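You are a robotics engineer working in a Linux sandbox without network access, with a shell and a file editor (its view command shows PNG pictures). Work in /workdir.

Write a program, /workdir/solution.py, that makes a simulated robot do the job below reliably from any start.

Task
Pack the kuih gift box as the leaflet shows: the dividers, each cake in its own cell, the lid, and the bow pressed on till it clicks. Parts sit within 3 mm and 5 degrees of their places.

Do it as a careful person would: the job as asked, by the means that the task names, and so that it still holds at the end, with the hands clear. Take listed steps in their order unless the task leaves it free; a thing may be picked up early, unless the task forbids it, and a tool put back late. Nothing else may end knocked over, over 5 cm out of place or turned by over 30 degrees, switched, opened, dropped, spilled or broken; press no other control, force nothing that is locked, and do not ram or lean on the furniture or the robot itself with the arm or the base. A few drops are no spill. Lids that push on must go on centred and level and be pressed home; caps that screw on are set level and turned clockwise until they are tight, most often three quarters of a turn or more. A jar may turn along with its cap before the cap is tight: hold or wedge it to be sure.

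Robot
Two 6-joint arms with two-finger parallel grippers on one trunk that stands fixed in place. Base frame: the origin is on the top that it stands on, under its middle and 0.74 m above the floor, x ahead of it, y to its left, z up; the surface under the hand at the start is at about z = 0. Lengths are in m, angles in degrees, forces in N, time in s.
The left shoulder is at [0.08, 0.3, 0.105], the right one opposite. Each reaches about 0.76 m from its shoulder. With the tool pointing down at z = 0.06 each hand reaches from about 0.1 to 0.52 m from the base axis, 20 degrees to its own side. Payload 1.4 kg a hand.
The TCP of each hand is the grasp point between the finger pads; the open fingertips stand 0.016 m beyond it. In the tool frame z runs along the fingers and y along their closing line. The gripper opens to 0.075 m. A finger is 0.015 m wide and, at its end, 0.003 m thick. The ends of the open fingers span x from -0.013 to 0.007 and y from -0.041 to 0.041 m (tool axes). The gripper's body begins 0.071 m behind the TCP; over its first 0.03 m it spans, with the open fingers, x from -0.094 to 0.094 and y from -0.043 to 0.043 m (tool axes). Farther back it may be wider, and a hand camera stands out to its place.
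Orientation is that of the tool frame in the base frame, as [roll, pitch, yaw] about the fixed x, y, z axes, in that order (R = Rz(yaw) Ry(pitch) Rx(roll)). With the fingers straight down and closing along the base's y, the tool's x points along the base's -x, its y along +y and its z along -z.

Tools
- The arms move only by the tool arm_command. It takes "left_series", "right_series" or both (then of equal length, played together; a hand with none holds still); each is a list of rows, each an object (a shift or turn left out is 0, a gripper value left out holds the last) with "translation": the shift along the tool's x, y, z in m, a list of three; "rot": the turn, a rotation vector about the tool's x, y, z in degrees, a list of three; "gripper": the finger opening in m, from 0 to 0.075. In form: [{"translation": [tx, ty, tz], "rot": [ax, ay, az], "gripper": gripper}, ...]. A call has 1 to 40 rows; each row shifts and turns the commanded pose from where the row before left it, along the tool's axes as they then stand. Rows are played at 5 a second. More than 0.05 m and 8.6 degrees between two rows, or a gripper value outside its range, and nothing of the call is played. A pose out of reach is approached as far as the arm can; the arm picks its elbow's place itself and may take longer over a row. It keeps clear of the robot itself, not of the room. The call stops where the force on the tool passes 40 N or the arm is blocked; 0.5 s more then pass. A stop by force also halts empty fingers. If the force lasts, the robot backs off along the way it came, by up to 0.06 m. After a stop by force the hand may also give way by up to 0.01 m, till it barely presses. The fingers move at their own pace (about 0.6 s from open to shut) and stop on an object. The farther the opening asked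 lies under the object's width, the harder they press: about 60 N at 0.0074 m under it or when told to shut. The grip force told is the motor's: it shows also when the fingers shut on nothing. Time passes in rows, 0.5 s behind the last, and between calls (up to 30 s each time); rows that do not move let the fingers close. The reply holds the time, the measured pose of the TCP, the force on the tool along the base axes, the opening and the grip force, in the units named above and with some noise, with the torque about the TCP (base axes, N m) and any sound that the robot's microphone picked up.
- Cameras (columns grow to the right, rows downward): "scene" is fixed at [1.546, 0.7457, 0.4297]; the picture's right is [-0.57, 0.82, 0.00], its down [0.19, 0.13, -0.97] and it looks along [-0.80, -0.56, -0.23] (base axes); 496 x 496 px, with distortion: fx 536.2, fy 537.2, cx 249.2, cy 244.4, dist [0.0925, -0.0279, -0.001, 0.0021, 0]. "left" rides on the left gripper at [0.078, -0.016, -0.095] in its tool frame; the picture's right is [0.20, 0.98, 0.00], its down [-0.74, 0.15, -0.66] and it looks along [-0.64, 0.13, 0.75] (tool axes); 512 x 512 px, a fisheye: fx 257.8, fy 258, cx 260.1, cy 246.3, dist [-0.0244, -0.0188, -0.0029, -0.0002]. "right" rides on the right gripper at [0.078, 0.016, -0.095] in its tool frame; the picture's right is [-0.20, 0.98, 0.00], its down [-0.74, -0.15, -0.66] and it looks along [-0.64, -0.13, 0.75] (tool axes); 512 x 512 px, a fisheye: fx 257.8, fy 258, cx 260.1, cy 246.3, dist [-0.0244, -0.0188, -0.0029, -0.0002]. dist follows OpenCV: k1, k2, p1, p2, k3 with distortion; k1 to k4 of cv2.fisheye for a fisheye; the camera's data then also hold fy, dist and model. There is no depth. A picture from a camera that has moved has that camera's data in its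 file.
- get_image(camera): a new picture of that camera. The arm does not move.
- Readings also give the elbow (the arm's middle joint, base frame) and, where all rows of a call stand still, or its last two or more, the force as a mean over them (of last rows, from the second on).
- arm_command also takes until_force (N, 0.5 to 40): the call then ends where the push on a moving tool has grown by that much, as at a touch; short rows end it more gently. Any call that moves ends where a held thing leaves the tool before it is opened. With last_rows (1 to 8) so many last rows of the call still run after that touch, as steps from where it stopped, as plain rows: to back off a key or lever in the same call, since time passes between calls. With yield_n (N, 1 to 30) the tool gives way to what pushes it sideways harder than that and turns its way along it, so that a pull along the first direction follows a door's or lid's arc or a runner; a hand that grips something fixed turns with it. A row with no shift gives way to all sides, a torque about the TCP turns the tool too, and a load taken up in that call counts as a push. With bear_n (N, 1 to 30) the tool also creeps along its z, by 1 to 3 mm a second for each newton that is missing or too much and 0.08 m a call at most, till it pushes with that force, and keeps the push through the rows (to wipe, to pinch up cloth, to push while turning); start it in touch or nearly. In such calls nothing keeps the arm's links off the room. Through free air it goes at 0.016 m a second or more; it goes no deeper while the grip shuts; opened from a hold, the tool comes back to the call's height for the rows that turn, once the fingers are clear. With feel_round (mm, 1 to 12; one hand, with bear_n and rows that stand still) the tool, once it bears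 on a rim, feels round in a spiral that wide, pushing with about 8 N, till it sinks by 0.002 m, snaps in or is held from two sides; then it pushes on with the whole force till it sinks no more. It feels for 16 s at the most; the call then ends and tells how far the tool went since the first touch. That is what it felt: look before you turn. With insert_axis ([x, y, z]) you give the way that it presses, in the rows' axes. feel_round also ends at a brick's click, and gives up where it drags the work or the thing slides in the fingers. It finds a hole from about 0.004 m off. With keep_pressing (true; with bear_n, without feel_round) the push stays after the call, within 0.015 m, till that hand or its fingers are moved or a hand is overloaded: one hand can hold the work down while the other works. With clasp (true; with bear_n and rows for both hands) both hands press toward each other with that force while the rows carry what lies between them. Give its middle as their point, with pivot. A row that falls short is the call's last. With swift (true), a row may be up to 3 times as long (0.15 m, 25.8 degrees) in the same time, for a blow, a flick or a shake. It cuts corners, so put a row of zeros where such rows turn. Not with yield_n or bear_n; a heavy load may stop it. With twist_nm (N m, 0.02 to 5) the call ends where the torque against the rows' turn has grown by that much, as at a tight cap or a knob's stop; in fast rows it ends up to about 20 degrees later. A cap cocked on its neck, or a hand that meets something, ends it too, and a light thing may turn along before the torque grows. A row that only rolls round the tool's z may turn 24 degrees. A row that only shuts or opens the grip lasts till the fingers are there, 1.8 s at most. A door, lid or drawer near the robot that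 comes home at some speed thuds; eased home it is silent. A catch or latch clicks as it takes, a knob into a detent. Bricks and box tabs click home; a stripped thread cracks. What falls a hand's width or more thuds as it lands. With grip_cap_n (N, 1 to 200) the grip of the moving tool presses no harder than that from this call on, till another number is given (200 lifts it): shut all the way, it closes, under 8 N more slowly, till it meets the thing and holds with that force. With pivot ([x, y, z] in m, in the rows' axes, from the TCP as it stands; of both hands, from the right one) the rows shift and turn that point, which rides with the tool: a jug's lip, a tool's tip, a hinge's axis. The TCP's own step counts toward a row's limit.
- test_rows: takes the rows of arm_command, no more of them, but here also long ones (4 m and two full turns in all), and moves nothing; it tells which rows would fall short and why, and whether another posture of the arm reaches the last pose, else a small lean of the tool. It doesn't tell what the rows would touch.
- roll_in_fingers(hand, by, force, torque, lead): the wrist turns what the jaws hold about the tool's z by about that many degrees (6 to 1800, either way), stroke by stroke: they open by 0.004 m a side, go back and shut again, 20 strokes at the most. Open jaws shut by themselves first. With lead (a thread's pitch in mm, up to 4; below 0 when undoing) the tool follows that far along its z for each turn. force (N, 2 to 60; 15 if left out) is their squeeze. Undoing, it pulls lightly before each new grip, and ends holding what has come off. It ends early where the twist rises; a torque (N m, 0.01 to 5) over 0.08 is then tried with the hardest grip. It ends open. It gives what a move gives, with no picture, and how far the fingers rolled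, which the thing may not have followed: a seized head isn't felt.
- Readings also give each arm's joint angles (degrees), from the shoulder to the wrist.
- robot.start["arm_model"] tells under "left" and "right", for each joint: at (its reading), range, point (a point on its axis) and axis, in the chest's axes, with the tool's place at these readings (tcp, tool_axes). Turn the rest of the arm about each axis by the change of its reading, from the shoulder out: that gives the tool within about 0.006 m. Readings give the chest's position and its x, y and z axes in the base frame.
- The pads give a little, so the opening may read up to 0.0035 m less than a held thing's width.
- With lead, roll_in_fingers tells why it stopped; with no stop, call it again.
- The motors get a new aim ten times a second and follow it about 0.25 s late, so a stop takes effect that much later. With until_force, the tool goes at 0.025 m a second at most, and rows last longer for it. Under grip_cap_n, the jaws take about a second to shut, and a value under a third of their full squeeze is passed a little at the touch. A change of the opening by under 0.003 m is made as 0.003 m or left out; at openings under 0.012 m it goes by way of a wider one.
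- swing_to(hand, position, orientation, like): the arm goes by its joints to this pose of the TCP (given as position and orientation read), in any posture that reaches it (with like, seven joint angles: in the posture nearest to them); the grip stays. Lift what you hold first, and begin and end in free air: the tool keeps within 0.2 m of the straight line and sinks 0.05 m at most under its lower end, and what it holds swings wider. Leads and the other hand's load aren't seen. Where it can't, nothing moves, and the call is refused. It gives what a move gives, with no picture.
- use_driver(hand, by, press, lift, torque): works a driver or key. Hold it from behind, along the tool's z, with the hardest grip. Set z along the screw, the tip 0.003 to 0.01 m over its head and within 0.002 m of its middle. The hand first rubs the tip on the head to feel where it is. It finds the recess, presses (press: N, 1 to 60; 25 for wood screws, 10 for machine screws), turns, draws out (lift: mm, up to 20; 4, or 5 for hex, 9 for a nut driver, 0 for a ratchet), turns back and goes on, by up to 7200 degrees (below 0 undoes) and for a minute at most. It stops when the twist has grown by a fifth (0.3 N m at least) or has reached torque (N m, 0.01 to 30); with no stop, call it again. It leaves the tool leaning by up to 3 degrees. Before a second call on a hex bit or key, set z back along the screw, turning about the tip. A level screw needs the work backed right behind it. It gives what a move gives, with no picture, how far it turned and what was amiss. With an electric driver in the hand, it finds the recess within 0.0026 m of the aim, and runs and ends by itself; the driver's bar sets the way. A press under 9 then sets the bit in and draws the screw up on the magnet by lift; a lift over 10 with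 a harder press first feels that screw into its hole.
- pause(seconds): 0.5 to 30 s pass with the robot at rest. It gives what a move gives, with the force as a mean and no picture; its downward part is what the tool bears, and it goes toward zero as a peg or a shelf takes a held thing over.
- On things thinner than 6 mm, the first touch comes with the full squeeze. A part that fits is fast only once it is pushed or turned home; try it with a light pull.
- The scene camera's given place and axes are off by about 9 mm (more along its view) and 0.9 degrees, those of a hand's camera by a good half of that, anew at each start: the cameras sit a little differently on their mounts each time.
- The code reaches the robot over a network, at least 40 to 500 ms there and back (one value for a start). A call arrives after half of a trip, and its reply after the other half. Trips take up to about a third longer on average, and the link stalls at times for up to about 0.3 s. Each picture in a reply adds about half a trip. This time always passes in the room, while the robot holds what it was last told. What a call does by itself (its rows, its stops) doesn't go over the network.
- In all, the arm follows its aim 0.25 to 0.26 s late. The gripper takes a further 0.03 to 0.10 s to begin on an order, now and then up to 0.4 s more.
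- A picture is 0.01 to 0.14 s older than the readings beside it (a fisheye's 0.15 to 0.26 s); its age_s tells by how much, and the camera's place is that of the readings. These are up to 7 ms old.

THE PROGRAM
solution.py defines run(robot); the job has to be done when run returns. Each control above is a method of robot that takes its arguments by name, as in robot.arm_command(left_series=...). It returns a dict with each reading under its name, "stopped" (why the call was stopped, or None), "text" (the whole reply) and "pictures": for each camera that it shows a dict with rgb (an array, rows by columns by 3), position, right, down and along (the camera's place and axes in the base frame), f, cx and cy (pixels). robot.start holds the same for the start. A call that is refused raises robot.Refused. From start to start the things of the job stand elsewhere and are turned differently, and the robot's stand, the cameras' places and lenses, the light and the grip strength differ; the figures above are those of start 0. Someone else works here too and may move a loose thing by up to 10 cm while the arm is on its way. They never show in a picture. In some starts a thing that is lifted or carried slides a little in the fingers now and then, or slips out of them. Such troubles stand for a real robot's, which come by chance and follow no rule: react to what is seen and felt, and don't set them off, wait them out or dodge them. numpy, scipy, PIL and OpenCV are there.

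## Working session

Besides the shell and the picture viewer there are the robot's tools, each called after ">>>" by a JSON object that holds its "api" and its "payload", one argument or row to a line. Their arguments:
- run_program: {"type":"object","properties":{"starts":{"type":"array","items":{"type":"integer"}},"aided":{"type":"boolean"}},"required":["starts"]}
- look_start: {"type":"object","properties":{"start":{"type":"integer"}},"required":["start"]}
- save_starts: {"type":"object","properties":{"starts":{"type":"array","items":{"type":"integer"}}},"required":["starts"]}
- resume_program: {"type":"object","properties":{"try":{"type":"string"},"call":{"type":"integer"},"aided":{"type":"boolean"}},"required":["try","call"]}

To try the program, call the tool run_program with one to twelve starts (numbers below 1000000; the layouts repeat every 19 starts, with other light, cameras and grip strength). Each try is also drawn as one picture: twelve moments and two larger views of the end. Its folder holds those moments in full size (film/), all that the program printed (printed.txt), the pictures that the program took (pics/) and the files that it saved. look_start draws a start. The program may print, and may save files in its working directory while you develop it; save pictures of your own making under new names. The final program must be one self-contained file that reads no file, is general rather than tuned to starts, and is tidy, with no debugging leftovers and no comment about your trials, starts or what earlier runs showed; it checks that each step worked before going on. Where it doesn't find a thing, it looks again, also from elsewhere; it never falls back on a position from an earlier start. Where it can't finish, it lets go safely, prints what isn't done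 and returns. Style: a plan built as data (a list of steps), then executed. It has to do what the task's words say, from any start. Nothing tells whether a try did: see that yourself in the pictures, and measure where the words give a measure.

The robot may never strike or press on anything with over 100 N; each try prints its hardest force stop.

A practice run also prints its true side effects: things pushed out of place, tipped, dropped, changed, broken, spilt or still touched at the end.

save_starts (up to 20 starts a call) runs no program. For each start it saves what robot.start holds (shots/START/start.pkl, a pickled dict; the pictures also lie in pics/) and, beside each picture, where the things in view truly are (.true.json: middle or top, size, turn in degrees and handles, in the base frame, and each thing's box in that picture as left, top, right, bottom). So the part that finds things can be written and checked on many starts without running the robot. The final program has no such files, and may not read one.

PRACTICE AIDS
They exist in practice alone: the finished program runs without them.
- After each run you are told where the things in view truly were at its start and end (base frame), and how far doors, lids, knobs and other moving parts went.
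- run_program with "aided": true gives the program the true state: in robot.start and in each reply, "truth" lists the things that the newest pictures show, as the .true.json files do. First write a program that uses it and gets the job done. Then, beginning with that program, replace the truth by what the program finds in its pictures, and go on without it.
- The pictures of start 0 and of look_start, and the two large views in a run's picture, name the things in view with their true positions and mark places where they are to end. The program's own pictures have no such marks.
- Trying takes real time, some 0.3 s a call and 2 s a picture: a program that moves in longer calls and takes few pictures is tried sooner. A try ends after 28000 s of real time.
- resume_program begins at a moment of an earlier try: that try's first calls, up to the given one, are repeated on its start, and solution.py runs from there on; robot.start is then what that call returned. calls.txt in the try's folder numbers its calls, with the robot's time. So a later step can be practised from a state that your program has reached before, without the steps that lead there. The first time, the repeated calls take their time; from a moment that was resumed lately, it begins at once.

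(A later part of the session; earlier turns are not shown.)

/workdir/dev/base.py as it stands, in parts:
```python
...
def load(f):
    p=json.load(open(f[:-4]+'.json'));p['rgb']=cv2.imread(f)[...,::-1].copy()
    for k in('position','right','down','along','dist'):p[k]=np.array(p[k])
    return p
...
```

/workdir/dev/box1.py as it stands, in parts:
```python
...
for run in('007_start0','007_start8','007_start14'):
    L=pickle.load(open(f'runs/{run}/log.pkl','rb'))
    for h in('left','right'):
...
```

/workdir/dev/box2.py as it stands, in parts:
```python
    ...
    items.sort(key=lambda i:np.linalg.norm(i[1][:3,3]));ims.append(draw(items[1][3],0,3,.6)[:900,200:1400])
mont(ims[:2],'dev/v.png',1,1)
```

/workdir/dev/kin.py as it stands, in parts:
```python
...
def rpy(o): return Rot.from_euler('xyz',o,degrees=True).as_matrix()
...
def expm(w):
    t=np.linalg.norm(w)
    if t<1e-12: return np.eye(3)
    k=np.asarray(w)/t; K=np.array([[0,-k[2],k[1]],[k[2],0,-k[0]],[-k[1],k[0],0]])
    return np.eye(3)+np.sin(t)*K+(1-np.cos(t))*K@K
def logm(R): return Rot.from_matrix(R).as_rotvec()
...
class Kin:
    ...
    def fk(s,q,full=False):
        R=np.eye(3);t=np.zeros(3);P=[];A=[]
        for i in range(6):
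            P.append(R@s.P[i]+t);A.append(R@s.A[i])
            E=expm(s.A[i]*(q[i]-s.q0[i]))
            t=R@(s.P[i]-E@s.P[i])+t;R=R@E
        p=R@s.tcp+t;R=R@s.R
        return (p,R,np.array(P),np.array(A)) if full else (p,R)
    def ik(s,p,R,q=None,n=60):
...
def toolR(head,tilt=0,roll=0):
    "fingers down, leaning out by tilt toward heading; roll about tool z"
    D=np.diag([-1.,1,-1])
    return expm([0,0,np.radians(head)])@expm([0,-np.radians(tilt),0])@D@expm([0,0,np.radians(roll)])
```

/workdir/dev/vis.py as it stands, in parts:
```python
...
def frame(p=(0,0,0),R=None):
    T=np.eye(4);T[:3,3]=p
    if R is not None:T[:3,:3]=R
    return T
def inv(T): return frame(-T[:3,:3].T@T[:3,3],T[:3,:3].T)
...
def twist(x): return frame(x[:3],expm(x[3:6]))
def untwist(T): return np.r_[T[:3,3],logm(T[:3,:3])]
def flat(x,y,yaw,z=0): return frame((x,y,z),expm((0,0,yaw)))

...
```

View /workdir/start0/pics/000_scene.png

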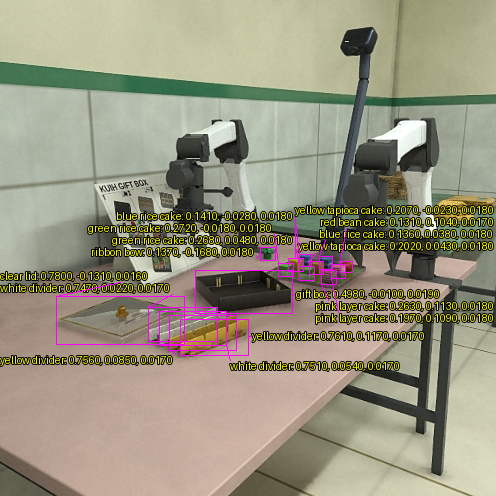

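View /workdir/dev/lay.png

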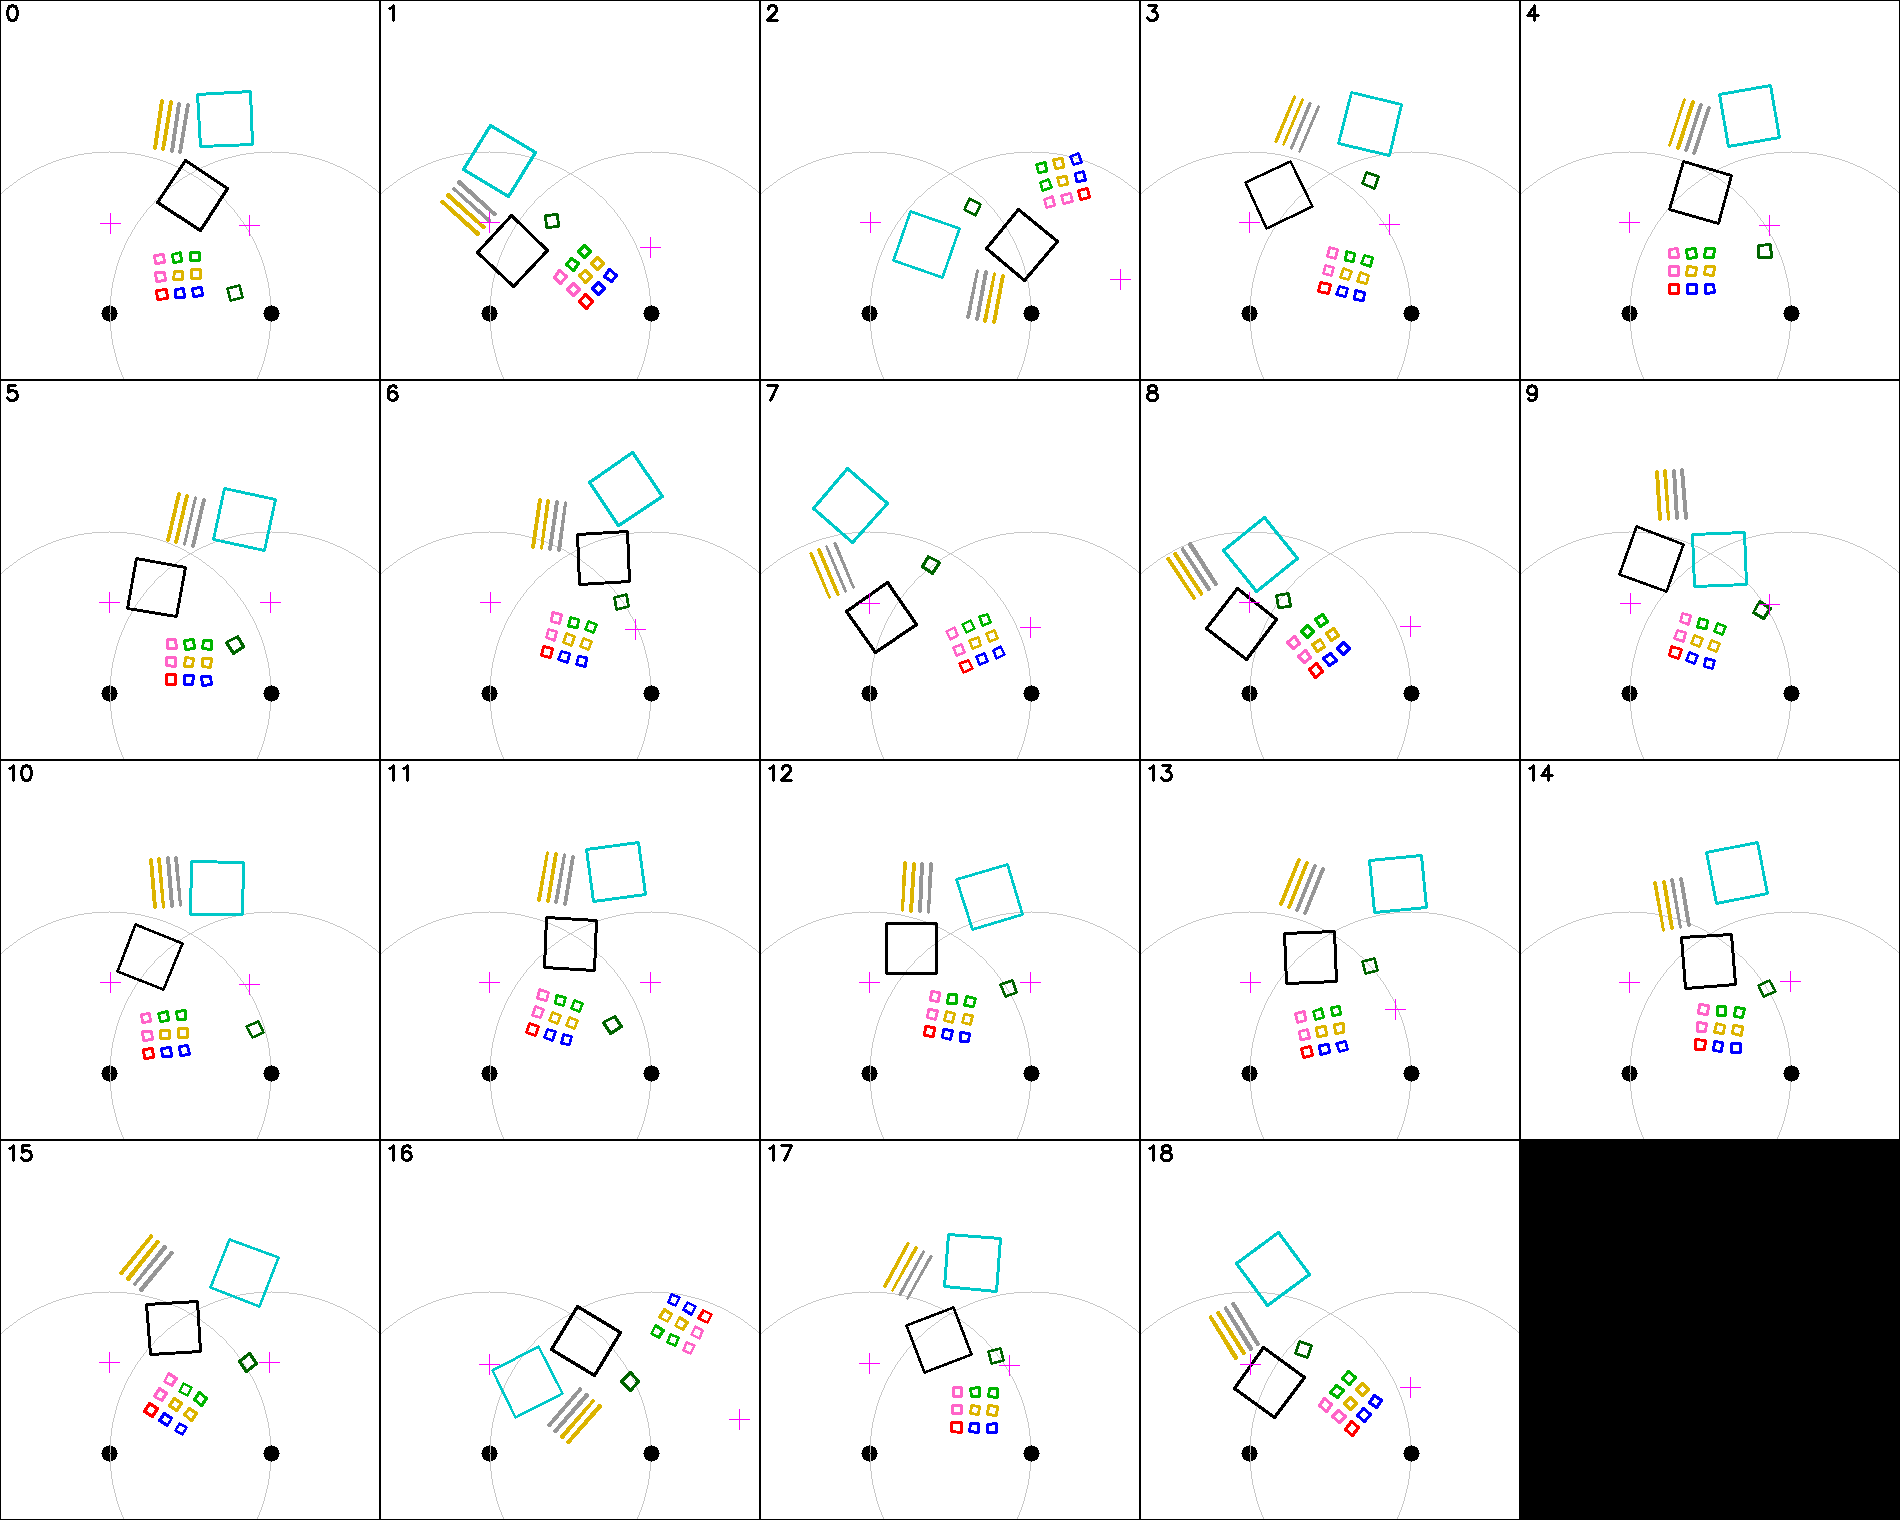

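```bash
cd /workdir; cat > dev/arm2.py <<'EOF'
import sys,pickle; sys.path.insert(0,'/workdir/dev')
from models import *
from kin import Kin
from scipy.optimize import least_squares
np.set_printoptions(precision=2,suppress=True,linewidth=200)
O=pickle.load(open('dev/box2.pkl','rb'));st=pickle.load(open('shots/0/start.pkl','rb'))
def grav(k,q):
    p,R,P,A=k.fk(q,True)
    ms=[(1.0,(P[1]+P[2])/2,1),(1.0,(P[2]+P[3])/2,2),(.45,P[4],3),(.35,P[5],4),(.7,p-R[:,2]*.09,5)]
    return np.array([sum(m*A[j]@np.cross(c-P[j],[0,0,-9.81]) for m,c,l in ms if l>=j) for j in range(6)])
groups=dict(off=(6,.035),sag=(6,.01),bl=(6,.01),mount=(6,None),boxp=(3,None),basep=(3,.005),baser=(2,.01),link=(4,.003),gain=(6,.02),dead=(6,1.))
def model(k,o,P):
    q=o['q']+P['off']+P['sag']*o['g']+P['bl']*o['d']+P['gain']*(o['q']-k.q0)+P['dead']*(o['qc']-o['q'])
    p,R,PP,A=k.fk(q,True)
    u=lambda v:v/np.linalg.norm(v)
    p=p+P['link'][0]*u(PP[2]-PP[1])+P['link'][1]*u(PP[3]-PP[2])+P['link'][2]*u(PP[4]-PP[3])+P['link'][3]*A[3]
    T=frame(P['basep'],expm(np.r_[P['baser'],0]))@frame(p,R)
    return T@frame(P['mount'][:3])@o['Mt']@frame(R=expm(P['mount'][3:]))
def run(name,h,use,show=False):
    k=Kin(st,h);D=[];prev=None
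    for o in O:
        if (o['run'],o['h'])!=(name,h):continue
        o['d']=np.sign(o['q']-prev) if prev is not None else 0*o['q'];prev=o['q'];o['g']=grav(k,o['q'])
        if o['share']>.72:D.append(o)
    if len(D)<8:return
    sig=np.concatenate([ [.002]*3+[.012]*3 if g=='mount' else [.001,.001,.008] if g=='boxp' else [groups[g][1]]*groups[g][0] for g in use])
    def un(x):
        P={g:np.zeros(n) for g,(n,_) in groups.items()};i=0
        for g in use:P[g]=x[i:i+groups[g][0]];i+=groups[g][0]
        return P
    for o in D:
        C=np.linalg.inv(o['H']*2+np.eye(6))+np.diag([.0005]*3+[.002]*3)**2;o['L']=np.linalg.cholesky(np.linalg.inv(C)).T
    def errs(x):
        P=un(x);B=D[0]['Tb']@flat(*P['boxp'])@inv(D[0]['Tb'])
        return np.array([untwist(inv(o['Tr']@twist(o['z']))@inv(B)@model(k,o,P)@inv(o['Mt'])) for o in D])
    f=least_squares(lambda y:np.r_[np.concatenate([o['L']@e for o,e in zip(D,errs(y*sig))]),y],0*sig,loss='soft_l1',f_scale=2)
    e=errs(f.x*sig);P=un(f.x*sig)
    print(name,h,len(D),use,'cost %.0f'%f.cost,np.median(abs(e),0)[:3]*1480,np.degrees(np.median(abs(e),0)[3:]*1.48))
    if show:
        for g in use:print('     ',g,P[g]*(1e3 if g in('mount','boxp','basep','link') else 1 if g in('gain','dead') else 57.3))
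for name in('007_start0','007_start8','007_start14'):
    for h in('left','right'):
        B=['off','mount','boxp']
        for use,show in((B,0),(B+['sag'],0),(B+['sag','bl'],1),(B+['sag','bl','basep','baser'],0),(B+['sag','bl','link'],0),(B+['sag','bl','gain'],0),(B+['sag','bl','dead'],0),(B+['sag','bl','basep','baser','link','gain'],1)):run(name,h,use,show)
EOF
time python3 dev/arm2.py
```

```text
007_start0 left 27 ['off', 'mount', 'boxp'] cost 102 [0.96 0.61 0.97] [0.21 0.22 0.16]
007_start0 left 27 ['off', 'mount', 'boxp', 'sag'] cost 91 [0.64 0.5  0.38] [0.13 0.23 0.15]
007_start0 left 27 ['off', 'mount', 'boxp', 'sag', 'bl'] cost 67 [0.58 0.48 0.58] [0.15 0.24 0.12]
      off [ 0.74 -1.    1.25 -2.71  0.31 -1.04]
      mount [ 4.66 -0.59 -2.73  2.41 -1.32  2.8 ]
      boxp [ 0.17 -7.92 -8.9 ]
      sag [ 0.    0.08 -0.15  0.19  0.21  0.23]
      bl [-0.11 -0.03 -0.    0.   -0.01 -0.07]
007_start0 left 27 ['off', 'mount', 'boxp', 'sag', 'bl', 'basep', 'baser'] cost 41 [0.63 0.54 0.42] [0.18 0.12 0.09]
007_start0 left 27 ['off', 'mount', 'boxp', 'sag', 'bl', 'link'] cost 64 [0.41 0.63 0.71] [0.15 0.26 0.12]
007_start0 left 27 ['off', 'mount', 'boxp', 'sag', 'bl', 'gain'] cost 60 [0.42 0.75 0.61] [0.24 0.11 0.09]
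007_start0 left 27 ['off', 'mount', 'boxp', 'sag', 'bl', 'dead'] cost 66 [0.55 0.47 0.69] [0.17 0.23 0.1 ]
007_start0 left 27 ['off', 'mount', 'boxp', 'sag', 'bl', 'basep', 'baser', 'link', 'gain'] cost 36 [0.56 0.4  0.36] [0.13 0.08 0.06]
      off [ 0.36  0.    0.04 -1.89 -0.   -0.9 ]
      mount [ 3.9  -0.22 -2.36  3.06 -0.43  1.15]
      boxp [ 0.03 -0.22 -1.05]
      sag [ 0.    0.09 -0.18  0.23 -0.08  0.18]
      bl [-0.1  -0.01  0.01  0.01  0.01 -0.04]
      basep [-5.78  2.41 -3.56]
      baser [-0.02 -0.82]
      link [-1.06 -1.15 -1.12 -0.68]
      gain [ 0.    0.    0.01 -0.   -0.01 -0.  ]
007_start0 right 16 ['off', 'mount', 'boxp'] cost 125 [3.67 1.78 2.68] [0.59 0.6  0.2 ]
007_start0 right 16 ['off', 'mount', 'boxp', 'sag'] cost 108 [3.23 1.72 1.86] [0.59 0.7  0.12]
007_start0 right 16 ['off', 'mount', 'boxp', 'sag', 'bl'] cost 94 [3.37 2.34 1.68] [0.65 0.6  0.21]
      off [ 0.7  -1.82  3.11 -1.96  0.91  1.07]
      mount [ 2.99  1.06 -7.81  0.18 -4.69 -5.  ]
      boxp [ 0.61 -0.51  7.37]
      sag [-0.    0.14 -0.28 -0.32  0.26  0.01]
      bl [-0.07  0.04  0.26  0.3  -0.03 -0.03]
007_start0 right 16 ['off', 'mount', 'boxp', 'sag', 'bl', 'basep', 'baser'] cost 91 [3.67 2.1  1.61] [0.58 0.57 0.17]
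007_start0 right 16 ['off', 'mount', 'boxp', 'sag', 'bl', 'link'] cost 92 [3.25 2.27 1.25] [0.62 0.7  0.2 ]
007_start0 right 16 ['off', 'mount', 'boxp', 'sag', 'bl', 'gain'] cost 87 [3.83 2.86 1.27] [0.58 0.76 0.18]
007_start0 right 16 ['off', 'mount', 'boxp', 'sag', 'bl', 'dead'] cost 93 [3.14 2.6  1.72] [0.62 0.56 0.18]
007_start0 right 16 ['off', 'mount', 'boxp', 'sag', 'bl', 'basep', 'baser', 'link', 'gain'] cost 82 [3.77 2.35 0.96] [0.56 0.81 0.14]
      off [ 0.41  0.73  1.74 -1.18  0.42  1.36]
      mount [ 3.28  1.47 -2.67 -1.15 -5.15 -6.71]
      boxp [ 0.11 -0.16  3.18]
      sag [ 0.    0.02 -0.35 -0.24  0.07  0.33]
      bl [-0.07 -0.    0.19  0.3   0.01 -0.06]
      basep [-5.67 -0.15  1.39]
      baser [-0.22 -0.46]
      link [ 1.81 -1.31 -0.28 -2.83]
      gain [-0.    0.01  0.01 -0.   -0.01  0.  ]
007_start8 left 27 ['off', 'mount', 'boxp'] cost 121 [1.08 1.71 1.09] [0.4  0.22 0.18]
007_start8 left 27 ['off', 'mount', 'boxp', 'sag'] cost 96 [1.06 1.57 1.08] [0.39 0.28 0.15]
007_start8 left 27 ['off', 'mount', 'boxp', 'sag', 'bl'] cost 89 [0.86 1.17 1.02] [0.41 0.23 0.15]
      off [-1.18 -0.68  0.98 -1.22 -2.53  1.35]
      mount [  7.    -1.56  -1.4  -14.2    6.5    6.95]
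      boxp [-1.68  2.72  2.13]
      sag [-0.    0.08 -0.18  0.64  0.05 -0.12]
      bl [-0.08  0.02  0.03 -0.02 -0.03  0.06]
007_start8 left 27 ['off', 'mount', 'boxp', 'sag', 'bl', 'basep', 'baser'] cost 78 [1.   1.35 1.16] [0.27 0.18 0.12]
007_start8 left 27 ['off', 'mount', 'boxp', 'sag', 'bl', 'link'] cost 80 [1.06 1.08 0.99] [0.39 0.29 0.17]
007_start8 left 27 ['off', 'mount', 'boxp', 'sag', 'bl', 'gain'] cost 75 [0.95 1.25 0.96] [0.45 0.31 0.15]
007_start8 left 27 ['off', 'mount', 'boxp', 'sag', 'bl', 'dead'] cost 88 [0.91 1.05 1.01] [0.4  0.26 0.16]
007_start8 left 27 ['off', 'mount', 'boxp', 'sag', 'bl', 'basep', 'baser', 'link', 'gain'] cost 65 [1.02 1.39 0.78] [0.34 0.24 0.15]
      off [-1.01 -0.23  0.69 -1.04 -2.54  1.34]
      mount [ 6.64 -1.24  0.01 -9.86  6.71  5.45]
      boxp [-0.04  0.12  0.03]
      sag [ 0.    0.1  -0.16  0.85  0.51  0.09]
      bl [-0.08  0.03  0.03 -0.01 -0.04  0.03]
      basep [-3.01  1.1   0.04]
      baser [ 0.21 -0.71]
      link [-0.37  1.38  1.74  0.06]
      gain [0.   0.01 0.01 0.   0.   0.  ]
007_start14 left 21 ['off', 'mount', 'boxp'] cost 191 [1.3  1.2  1.81] [0.55 0.35 0.16]
007_start14 left 21 ['off', 'mount', 'boxp', 'sag'] cost 187 [1.31 0.99 1.52] [0.47 0.37 0.17]
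007_start14 left 21 ['off', 'mount', 'boxp', 'sag', 'bl'] cost 171 [1.02 1.01 0.88] [0.37 0.27 0.18]
      off [ 0.03  0.38  0.22  2.22  1.38 -2.68]
      mount [ 6.12 -0.34 -2.63 -2.11 -2.27  4.4 ]
      boxp [-3.59 -6.63 -4.43]
      sag [ 0.    0.02 -0.03  0.24  0.29 -0.21]
      bl [-0.09  0.08  0.06 -0.03  0.07  0.04]
007_start14 left 21 ['off', 'mount', 'boxp', 'sag', 'bl', 'basep', 'baser'] cost 149 [1.35 1.41 0.85] [0.54 0.21 0.15]
007_start14 left 21 ['off', 'mount', 'boxp', 'sag', 'bl', 'link'] cost 167 [1.27 1.24 1.09] [0.41 0.29 0.18]
007_start14 left 21 ['off', 'mount', 'boxp', 'sag', 'bl', 'gain'] cost 154 [1.55 1.87 1.29] [0.65 0.32 0.19]
007_start14 left 21 ['off', 'mount', 'boxp', 'sag', 'bl', 'dead'] cost 168 [1.26 1.09 0.94] [0.46 0.33 0.12]
007_start14 left 21 ['off', 'mount', 'boxp', 'sag', 'bl', 'basep', 'baser', 'link', 'gain'] cost 136 [1.25 1.85 1.11] [0.65 0.22 0.17]
      off [ 0.63 -0.19  1.05  2.81  1.07 -2.31]
      mount [ 7.16 -0.54 -2.02 -7.44 -2.41  4.78]
      boxp [-0.12 -0.14  0.33]
      sag [-0.    0.17 -0.29  0.16  0.21 -0.  ]
      bl [-0.07  0.07  0.05 -0.04  0.04  0.05]
      basep [ 3.98 -2.94 -2.7 ]
      baser [ 0.06 -0.79]
      link [3.2  0.91 3.44 3.08]
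      gain [-0.02 -0.03 -0.   -0.01 -0.01  0.  ]
real	1m13.287s
user	1m16.650s
sys	0m0.200s
```

```bash
cd /workdir
cat > dev/lay3.py <<'EOF'
import sys,pickle,json,glob; sys.path.insert(0,'/workdir/dev')
from kin import *
np.set_printoptions(precision=2,suppress=True,linewidth=200)
def truth(s):
    best=[]
    T={}
    for f in glob.glob(f'/workdir/shots/{s}/pics/*.true.json'):
        for t in json.load(open(f))['things']:T[(t['name'],tuple(t['centre']))]=t
    return list(T.values())
if __name__=='__main__':
  st=pickle.load(open('shots/0/start.pkl','rb'));K={h:Kin(st,h) for h in('left','right')}
  for s in range(19):
    T=truth(s);g=lambda n:[t for t in T if n in t['name']]
    out=[]
    for d in sorted(g('divider'),key=lambda t:t['name']):
        row=''
        for h,k in K.items():
            best=99
            for sg in(0,180):
                a=np.radians(d['yaw']+sg);u=np.array([np.cos(a),np.sin(a),0]);tip=np.array(d['centre'])*[1,1,0]-u*(.0895-.018)+[0,0,.018]
                if u@(tip-k.P[0])<-.05:continue
                for t in range(0,75,2):
                    R=toolR(d['yaw']+sg,t);p=tip-R[:,2]*.016
                    q,e=k.ik(p,R,n=40)
                    if e<2e-4 and q[2]>.15:best=min(best,t);break
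            row+=' %2d'%best
        out.append(row)
    print(s,'box',g('box')[0]['yaw'],'div',g('divider')[0]['yaw'],'cake %.0f'%np.degrees(np.angle(sum(np.exp(1j*np.radians(t['yaw'])) for t in g('cake')))),'lid',g('lid')[0]['yaw'],' |'.join(out))
EOF
time python3 dev/lay3.py
```

```text
0 box 57.0 div 171.0 cake -176 lid -177.0  44 74 | 48 66 | 42 99 | 44 99
1 box -133.0 div -132.0 cake -133 lid -121.0   0 56 |  0 54 |  0 62 |  0 58
2 box -40.0 div -11.0 cake -77 lid 71.0   0  0 |  0  0 |  0  0 |  0  0
3 box 25.0 div 157.0 cake 167 lid 166.0  42 99 | 40 99 | 46 99 | 44 99
4 box -16.0 div 162.0 cake 180 lid -80.0  44 99 | 44 99 | 44 99 | 42 99
5 box 80.0 div 167.0 cake 179 lid 168.0  40 54 | 42 46 | 36 72 | 38 62
6 box -177.0 div 172.0 cake 165 lid -146.0  30 58 | 32 50 | 28 99 | 30 66
7 box -55.0 div -157.0 cake -157 lid 139.0   0 99 |  0 99 |  0 99 |  0 99
8 box -128.0 div -147.0 cake -141 lid -51.0   0 99 |  0 99 |  0 99 |  0 99
9 box 70.0 div -176.0 cake 163 lid -88.0  52 99 | 56 99 | 48 99 | 50 99
10 box -22.0 div -175.0 cake -175 lid 89.0  52 70 | 56 64 | 44 99 | 48 99
11 box -93.0 div 170.0 cake 163 lid -173.0  54 99 | 56 70 | 50 99 | 52 99
12 box 0.0 div 177.0 cake 172 lid -73.0  42 99 | 44 72 | 38 99 | 40 99
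13 box -87.0 div 158.0 cake -170 lid -174.0  42 99 | 40 99 | 44 99 | 42 99
14 box -86.0 div -170.0 cake 175 lid -169.0  32 58 | 36 52 | 24 70 | 28 62
15 box 4.0 div 141.0 cake 147 lid -21.0  46 99 | 42 99 | 58 99 | 52 99
16 box -121.0 div -41.0 cake -27 lid 117.0   0  0 |  0  0 |  0  0 |  0  0
17 box 111.0 div 151.0 cake 178 lid 175.0  36 99 | 34 99 | 42 99 | 38 99
18 box -36.0 div -148.0 cake -131 lid 37.0   0 64 |  0 60 |  0 99 |  0 72
real	0m31.696s
user	0m31.284s
sys	0m0.126s
```

```bash
mkdir -p /workdir/dev/src; cd /workdir; cat > dev/k2.py <<'EOF'
import numpy as np
from scipy.spatial.transform import Rotation
from vis import frame,inv,apply,twist,untwist,flat,expm,logm,rpy
from kin import to_rpy
def about(axis,a):
    a=np.asarray(a,float);R=np.zeros(a.shape+(3,3));i,j=(axis+1)%3,(axis+2)%3
    R[...,axis,axis]=1;R[...,i,i]=R[...,j,j]=np.cos(a);R[...,j,i]=np.sin(a);R[...,i,j]=-np.sin(a);return R
class Chain:
    def __init__(s,start,hand):
        m=start['arm_model'][hand];J=[0,1,3,4,5,6];P=np.array(m['point'])[J]+[0,0,.105];A=np.array(m['axis'])[J];R=np.array(m['tool_axes']).T;p=np.array(m['tcp'])+[0,0,.105]
        W=P[5]+A[5]*((P[4]-P[5])@A[5])
        s.base=np.r_[P[0,:2],0];s.sh=np.array([np.hypot(*(P[1]-P[0])[:2]),P[1,2]]);s.L=np.linalg.norm([P[2]-P[1],P[3]-P[2],W-P[3]],axis=1);s.tip=R.T@(p-W)
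        q=s.ik(frame(p,R))[0];sg=np.sign([A[0,2],1,1,1,A[4]@R[:,0],A[5]@R[:,2]]);s.q0=q
        s.rng=np.sort(q[:,None]+sg[:,None]*np.radians(np.array(m['range'])[J]-np.array(m['at'])[J][:,None]),axis=1)
    def ik(s,T):
        R=T[...,:3,:3];W=T[...,:3,3]-R@s.tip-s.base;a=np.arctan2(W[...,1],W[...,0]);M=about(2,-a)@R
        t=np.arctan2(M[...,0,2],M[...,2,2])%(2*np.pi)
        r=np.hypot(W[...,0],W[...,1])-s.sh[0]-s.L[2]*np.sin(t);z=W[...,2]-s.sh[1]-s.L[2]*np.cos(t)
        c=(r*r+z*z-s.L[0]**2-s.L[1]**2)/(2*s.L[0]*s.L[1]);e=np.arccos(np.clip(c,-1,1));u=np.arctan2(r,z)-np.arctan2(s.L[1]*np.sin(e),s.L[0]+s.L[1]*np.cos(e))
        return np.stack([a,u,e,t-u-e,-np.arcsin(np.clip(M[...,1,2],-1,1)),np.arctan2(M[...,1,0],M[...,1,1])],-1),c<1
    def links(s,q):
        t=np.cumsum(q[...,1:4],-1);r=s.sh[0]+np.cumsum(s.L*np.sin(t),-1);z=s.sh[1]+np.cumsum(s.L*np.cos(t),-1)
        return s.base+np.stack([r*np.cos(q[...,:1]),r*np.sin(q[...,:1]),z],-1)
    def fk(s,q):
        R=about(2,q[...,0])@about(1,q[...,1:4].sum(-1))@about(0,q[...,4])@about(2,q[...,5]);T=np.zeros(q.shape[:-1]+(4,4))
        T[...,:3,:3]=R;T[...,:3,3]=s.links(q)[...,2,:]+R@s.tip;T[...,3,3]=1;return T
def down(head,tilt=0,roll=0): return about(2,np.radians(head))@about(1,np.radians(180-tilt))@about(2,np.radians(roll))
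class Arm:
    def __init__(s,robot,hand):
        s.robot=robot;s.hand=hand;s.k=Chain(robot.start,hand);s.read(robot.start);s.C=s.T.copy();s.qc=s.q.copy();s.log=[]
    def read(s,r):
        h=s.hand;s.r=r;s.T=frame(r[h+'_position'],rpy(r[h+'_orientation']));s.q=s.k.ik(s.T)[0];s.F=np.array(r[h+'_ft_force']);s.w=r[h+'_width']
    def play(s,poses,grip=None,**kw):
        rows=[];q0=s.q;qc0=s.qc
        for T in poses:
            x=untwist(inv(s.C)@T);row={'translation':x[:3].tolist(),'rot':np.degrees(x[3:]).tolist()}
            if grip is not None:row['gripper']=grip
            rows.append(row);s.C=T
        for i in range(0,len(rows),40):
            r=s.robot.arm_command(**{s.hand+'_series':rows[i:i+40]},**kw);s.read(r)
            if r['stopped']:print('STOP',r['stopped']);break
        s.qc=s.k.ik(s.C)[0];s.log.append(dict(q0=q0,qc0=qc0,q=s.q,qc=s.qc,n=len(rows),F=s.F,t=r['time'],qj=r[s.hand+'_joint angles'],stop=r['stopped']))
        return r
    def goq(s,q,step=.03,hold=0,n=1,**kw):
        while True:
            P=s.k.fk(s.qc+(q-s.qc)*np.linspace(0,1,n+1)[:,None]);d=np.array([untwist(inv(a)@b) for a,b in zip(P,P[1:])])
            if np.linalg.norm(d[:,:3],axis=1).max()<step and np.linalg.norm(d[:,3:],axis=1).max()<np.radians(min(step*250,8.4)):break
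            n+=1
        return s.play(list(P[1:])+[P[-1]]*hold,**kw)
    def go(s,p,R,**kw):
        q,ok=s.k.ik(frame(p,R))
        if not ok or (q<s.k.rng[:,0]).any() or (q>s.k.rng[:,1]).any():print('IK?',p,np.degrees(q).round())
        return s.goq(q,**kw)
    def line(s,p,R=None,step=.02,hold=0,**kw):
        R=s.C[:3,:3] if R is None else R;w=logm(R@s.C[:3,:3].T);p=np.array(p,float);p0=s.C[:3,3]
        n=int(max(np.linalg.norm(p-p0)/step,np.degrees(np.linalg.norm(w))/min(step*250,8)))+1
        P=[frame(p0+(p-p0)*t,expm(w*t)@s.C[:3,:3]) for t in np.linspace(0,1,n+1)[1:]]
        return s.play(P+[P[-1]]*hold,**kw)
EOF
cat > solution.py <<'EOF'
import sys,pickle
sys.path.insert(0,'/workdir/dev')
from k2 import *
np.set_printoptions(precision=2,suppress=True,linewidth=150)
def run(robot):
    a=Arm(robot,'left');rng=np.random.default_rng(1)
    print(a.k.L,a.k.tip*1e3,np.degrees(a.k.rng).T)
    for p,R in(((.4,.2,.09),down(-10,10)),((.6,.2,.1),down(-10,45)),((.28,.12,.09),down(-40,15,30))):
        a.go(p,R);q0=a.qc.copy()
        for i in range(14):a.goq(a.qc+np.radians(.2),n=1)
        for i in range(14):a.goq(a.qc-np.radians(.2),n=1)
        for i in range(24):a.goq(q0+np.radians(rng.uniform(-1.5,1.5,6)),n=1+2*(i%2))
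        for i in range(3):a.goq(a.qc)
    pickle.dump(a.log,open('log.pkl','wb'))
    for tilt in(30,55,65,75):
        a.go((.5,.25,.12),down(-5,tilt),grip=0)
        a.line((.5,.25,.07))
        r=a.line((.5,.25,-.02),step=.004,until_force=6)
        print(tilt,a.T[:3,3]*1e3,a.F,r['text'][:400] if tilt==30 else '')
        r=a.play([a.C]*3);print('  still',a.T[:3,3]*1e3,a.F)
        a.C=a.T.copy();a.line(a.C[:3,3]+[0,0,.05]);print('  up',a.T[:3,3]*1e3,a.F)
EOF
python3 - <<'EOF'
import sys,pickle;sys.path.insert(0,'/workdir/dev')
from k2 import *
np.set_printoptions(precision=2,suppress=True,linewidth=150)
for s in (0,2,7):
  st=pickle.load(open(f'/workdir/shots/{s}/start.pkl','rb'))
  for h in('left','right'):
    k=Chain(st,h);print(k.base,k.sh*1e3,k.L*1e3,k.tip*1e3,np.degrees(k.q0),np.degrees(k.rng).T.ravel().round(1),np.abs(k.ik(k.fk(k.q0))[0]-k.q0).max())
EOF
```

```text
[0.06 0.3  0.  ] [ 20. 105.] [263.99 252.28  74.08] [ 43.95  -0.03 166.23] [-0.42 25.53 62.33 94.27  0.34 -0.45] [-173.   -88.   -11.8  -74.2  -88.  -118.   148.   118.   161.2  101.8   88.   118. ] 6.661338147750939e-16
[ 0.06 -0.3   0.  ] [ 20.04 105.  ] [264.04 252.18  74.08] [ 44.02  -0.05 166.26] [11.91 26.26 59.87 95.69 -0.27 11.91] [-148.   -88.   -11.8  -74.2  -88.  -118.   173.   118.   161.2  101.8   88.   118. ] 8.881784197001252e-16
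[0.06 0.3  0.  ] [ 20. 105.] [263.99 252.27  73.98] [ 43.97  -0.02 166.28] [-0.4  25.57 62.37 93.12  0.4  -0.49] [-173.   -88.   -11.7  -74.2  -88.  -118.   148.   118.   161.3  101.8   88.   118. ] 4.440892098500626e-16
[ 0.06 -0.3   0.  ] [ 19.99 105.  ] [264.07 252.22  73.91] [ 43.98   0.01 166.33] [-62.21  21.31  67.    90.69   0.4  -62.  ] [-148.   -88.   -11.7  -74.3  -88.  -118.   173.   118.   161.3  101.7   88.   118. ] 4.440892098500626e-16
[0.06 0.3  0.  ] [ 20. 105.] [263.98 252.23  73.95] [ 44.03   0.01 166.32] [-0.39 25.7  59.95 96.23  0.3  -0.47] [-173.   -88.   -11.8  -74.2  -88.  -118.   148.   118.   161.2  101.8   88.   118. ] 3.3306690738754696e-16
[ 0.06 -0.3   0.  ] [ 20. 105.] [264.   252.23  74.06] [ 44.05   0.06 166.31] [ 0.48  5.   85.72 90.22 -0.08  0.56] [-148.   -88.   -11.8  -74.2  -88.  -118.   173.   118.   161.2  101.8   88.   118. ] 4.440892098500626e-16
```

>>> {"api": "run_program", "payload": {
  "starts": [0,14],
  "aided": true
}}

```text
start 0: the program ran to its end; ended at 178 s after 188 calls; force stops 0; side effects: none; picture: runs/008_start0/film.png
truly, at the start (base frame, m): gift box middle [0.498, -0.01, 0.019], turned 57.0 degrees; yellow divider middle [0.761, 0.117, 0.017], turned 171.0 degrees; yellow divider middle [0.756, 0.085, 0.017], turned 171.0 degrees; white divider middle [0.751, 0.054, 0.017], turned 171.0 degrees; white divider middle [0.747, 0.022, 0.017], turned 171.0 degrees; yellow tapioca cake middle [0.202, 0.043, 0.018], turned 179.0 degrees; pink layer cake middle [0.263, 0.113, 0.018], turned -174.0 degrees; blue rice cake middle [0.136, 0.038, 0.018], turned -178.0 degrees; green rice cake middle [0.268, 0.048, 0.018], turned -171.0 degrees; red bean cake middle [0.131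, 0.104, 0.017], turned -175.0 degrees; green rice cake middle [0.272, -0.018, 0.018], turned -179.0 degrees; blue rice cake middle [0.141, -0.028, 0.018], turned -172.0 degrees; pink layer cake middle [0.197, 0.109, 0.018], turned -176.0 degrees; yellow tapioca cake middle [0.207, -0.023, 0.018], turned -180.0 degrees; clear lid middle [0.78, -0.131, 0.016], turned -177.0 degrees; ribbon bow middle [0.137, -0.168, 0.018], turned -165.0 degrees
truly, at the end (base frame, m): gift box middle [0.498, -0.01, 0.019], turned 57.0 degrees; yellow divider middle [0.761, 0.117, 0.017], turned 171.0 degrees; yellow divider middle [0.756, 0.085, 0.017], turned 171.0 degrees; white divider middle [0.751, 0.054, 0.017], turned 171.0 degrees; white divider middle [0.747, 0.022, 0.017], turned 171.0 degrees; yellow tapioca cake middle [0.202, 0.043, 0.018], turned 179.0 degrees; pink layer cake middle [0.263, 0.113, 0.018], turned -174.0 degrees; blue rice cake middle [0.136, 0.038, 0.018], turned -178.0 degrees; green rice cake middle [0.268, 0.048, 0.018], turned -171.0 degrees; red bean cake middle [0.131, 0.104, 0.017], turned -175.0 degrees; green rice cake middle [0.272, -0.018, 0.018], turned -179.0 degrees; blue rice cake middle [0.141, -0.028, 0.018], turned -172.0 degrees; pink layer cake middle [0.197, 0.109, 0.018], turned -176.0 degrees; yellow tapioca cake middle [0.207, -0.023, 0.018], turned -180.0 degrees; clear lid middle [0.78, -0.131, 0.016], turned -177.0 degrees; ribbon bow middle [0.137, -0.168, 0.018], turned -165.0 degrees
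[0.26 0.25 0.07] [ 43.95  -0.03 166.23] [[-173.    -88.01  -11.77  -74.22  -88.   -118.01]
 [ 148.    117.99  161.23  101.78   88.    117.99]]
STOP stopped in row 1 (left hand): the force on the tool changed by as much as was asked; the commanded pose now lies on the row's line, as far along as the tool got
30 [498.8 251.3  72.8] [-1.4  0.1 -0.3] time: 154.6
left_position: [0.4988, 0.2513, 0.0728]
left_orientation: [179.7, 30.2, 174.7]
left_ft_force: [-1.4, 0.1, -0.3]
left_torque: [0.02, -0.01, -0.01]
left_width: 0.0
left_grip_force: 39.4
left_joint angles: [6.6, 20.3, 0.0, 94.9, 34.6, 90.9, 1.1]
left_elbow: [0.1709, 0.2869, 0.3528]
right_position: [0.3885, -0.2207, 0.12]
right_orientation: [-179.9, -1.8, 180.0]
right_ft_force: [-0.2, -0.8
  still [498.8 251.3  72.8] [-1.5  1.2 -0.9]
  up [500.  251.5 117.9] [-1.8 -0.6 -2.3]
STOP stopped in row 16 (left hand): the force on the tool changed by as much as was asked; the commanded pose now lies on the row's line, as far along as the tool got
55 [499.5 248.9  16.9] [-1.  -0.7 -0.3] 
  still [499.5 249.2  16.9] [-0.2 -0.1 -0.3]
  up [498.7 249.6  64.2] [ 0.6  0.2 -3.1]
STOP stopped in row 9 (left hand): the force on the tool changed by as much as was asked; the commanded pose now lies on the row's line, as far along as the tool got
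65 [500.8 249.7  43.6] [0.5 0.4 0. ] 
  still [500.9 250.7  43.8] [2.  0.  0.4]
  up [499.7 249.5  90.5] [-0.1 -0.5 -2. ]
STOP stopped in row 4 (left hand): the force on the tool changed by as much as was asked; the commanded pose now lies on the row's line, as far along as the tool got
75 [499.8 249.1  65.1] [0.1 0.7 0.3] 
  still [499.8 249.1  65.1] [-0.9 -0.5 -0.8]
  up [499.1 248.7 112. ] [ 0.4  0.8 -2.6]

start 14: the program ran to its end; ended at 180 s after 188 calls; force stops 0; side effects: none; picture: runs/008_start14/film.png
truly, at the start (base frame, m): gift box middle [0.477, 0.005, 0.019], turned -86.0 degrees; yellow divider middle [0.68, 0.188, 0.017], turned -170.0 degrees; yellow divider middle [0.685, 0.156, 0.017], turned -170.0 degrees; white divider middle [0.691, 0.125, 0.017], turned -170.0 degrees; white divider middle [0.696, 0.093, 0.017], turned -170.0 degrees; yellow tapioca cake middle [0.227, -0.036, 0.018], turned 170.0 degrees; pink layer cake middle [0.298, 0.024, 0.018], turned 177.0 degrees; blue rice cake middle [0.161, -0.03, 0.018], turned 173.0 degrees; green rice cake middle [0.292, -0.042, 0.018], turned 180.0 degrees; red bean cake middle [0.167, 0.036, 0.017], turned 176.0 degrees; green rice cake middle [0.287, -0.108, 0.018], turned 172.0 degrees; blue rice cake middle [0.155, -0.096, 0.018], turned 179.0 degrees; pink layer cake middle [0.233, 0.03, 0.018], turned 175.0 degrees; yellow tapioca cake middle [0.221, -0.102, 0.018], turned 171.0 degrees; clear lid middle [0.803, -0.099, 0.016], turned -169.0 degrees; ribbon bow middle [0.376, -0.211, 0.018], turned 115.0 degrees
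truly, at the end (base frame, m): gift box middle [0.477, 0.005, 0.019], turned -86.0 degrees; yellow divider middle [0.68, 0.188, 0.017], turned -170.0 degrees; yellow divider middle [0.685, 0.156, 0.017], turned -170.0 degrees; white divider middle [0.691, 0.125, 0.017], turned -170.0 degrees; white divider middle [0.696, 0.093, 0.017], turned -170.0 degrees; yellow tapioca cake middle [0.227, -0.036, 0.018], turned 170.0 degrees; pink layer cake middle [0.298, 0.024, 0.018], turned 177.0 degrees; blue rice cake middle [0.161, -0.03, 0.018], turned 173.0 degrees; green rice cake middle [0.292, -0.042, 0.018], turned 180.0 degrees; red bean cake middle [0.167, 0.036, 0.017], turned 176.0 degrees; green rice cake middle [0.287, -0.108, 0.018], turned 172.0 degrees; blue rice cake middle [0.155, -0.096, 0.018], turned 179.0 degrees; pink layer cake middle [0.233, 0.03, 0.018], turned 175.0 degrees; yellow tapioca cake middle [0.221, -0.102, 0.018], turned 171.0 degrees; clear lid middle [0.803, -0.099, 0.016], turned -169.0 degrees; ribbon bow middle [0.376, -0.211, 0.018], turned 115.0 degrees
[0.26 0.25 0.07] [ 44.02  -0.01 166.31] [[-173.    -88.02  -11.73  -74.25  -88.   -118.  ]
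 [ 148.    117.98  161.27  101.75   88.    118.  ]]
STOP stopped in row 16 (left hand): the force on the tool changed by as much as was asked; the commanded pose now lies on the row's line, as far along as the tool got
30 [497.9 250.3  23.3] [ 3.4 -0.7  0.3] time: 157.4
left_position: [0.4979, 0.2503, 0.0233]
left_orientation: [179.8, 30.2, 174.8]
left_ft_force: [3.4, -0.7, 0.3]
left_torque: [0.02, 0.07, -0.02]
left_width: 0.0
left_grip_force: 40.6
left_joint angles: [6.7, 23.3, 0.0, 102.5, 24.1, 91.0, 1.3]
left_elbow: [0.1829, 0.2851, 0.348]
right_position: [0.4009, -0.2966, 0.1164]
right_orientation: [179.8, -1.2, -180.0]
right_ft_force: [0.2, -0.3,
  still [497.9 250.7  23.1] [1.1 0.1 1.3]
  up [497.1 251.3  68.3] [-1.3  0.  -1.2]
STOP stopped in row 14 (left hand): the force on the tool changed by as much as was asked; the commanded pose now lies on the row's line, as far along as the tool got
55 [502.1 249.7  26.1] [-1.9  0.6 -0.9] 
  still [502.1 249.9  26.1] [ 0.4  1.1 -0.5]
  up [498.7 251.   72.6] [-0.2 -0.4 -2.4]
STOP stopped in row 8 (left hand): the force on the tool changed by as much as was asked; the commanded pose now lies on the row's line, as far along as the tool got
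65 [498.6 250.5  49.8] [-0.8  0.   0.5] 
  still [498.6 250.6  49.8] [ 0.5  0.3 -0.8]
  up [496.6 250.5  96.5] [-1.  -0.2 -3.4]
STOP stopped in row 2 (left hand): the force on the tool changed by as much as was asked; the commanded pose now lies on the row's line, as far along as the tool got
75 [501.1 249.1  80.6] [-0.5  0.3 -1.1] 
  still [499.  249.2  77.9] [1.  0.3 0.3]
  up [499.3 248.6 127.2] [-0.3  1.5 -2.8]
```

```bash
cd /workdir; cat > dev/fr1.py <<'EOF'
import pickle,numpy as np,matplotlib;matplotlib.use('Agg');import matplotlib.pyplot as plt
fig,ax=plt.subplots(6,2,figsize=(18,13))
for c,run in enumerate(('008_start0','008_start14')):
    L=pickle.load(open(f'runs/{run}/log.pkl','rb'));q=np.degrees([l['q'] for l in L]);qc=np.degrees([l['qc'] for l in L]);n=len(L)//3
    ref=np.repeat(qc[::n],n,0)
    for j in range(6):ax[j,c].plot(qc[:,j]-ref[:,j],'-',lw=.7);ax[j,c].plot(q[:,j]-ref[:,j],'.-',lw=.7);ax[j,c].grid()
plt.tight_layout();plt.savefig('dev/v.png',dpi=90)
EOF
python3 dev/fr1.py
```

```text
Traceback (most recent call last):
  File "/workdir/dev/fr1.py", line 1, in <module>
    import pickle,numpy as np,matplotlib;matplotlib.use('Agg');import matplotlib.pyplot as plt
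    ^^^^^^^^^^^^^^^^^^^^^^^^^^^^^^^^^^^^
ModuleNotFoundError: No module named 'matplotlib'
```

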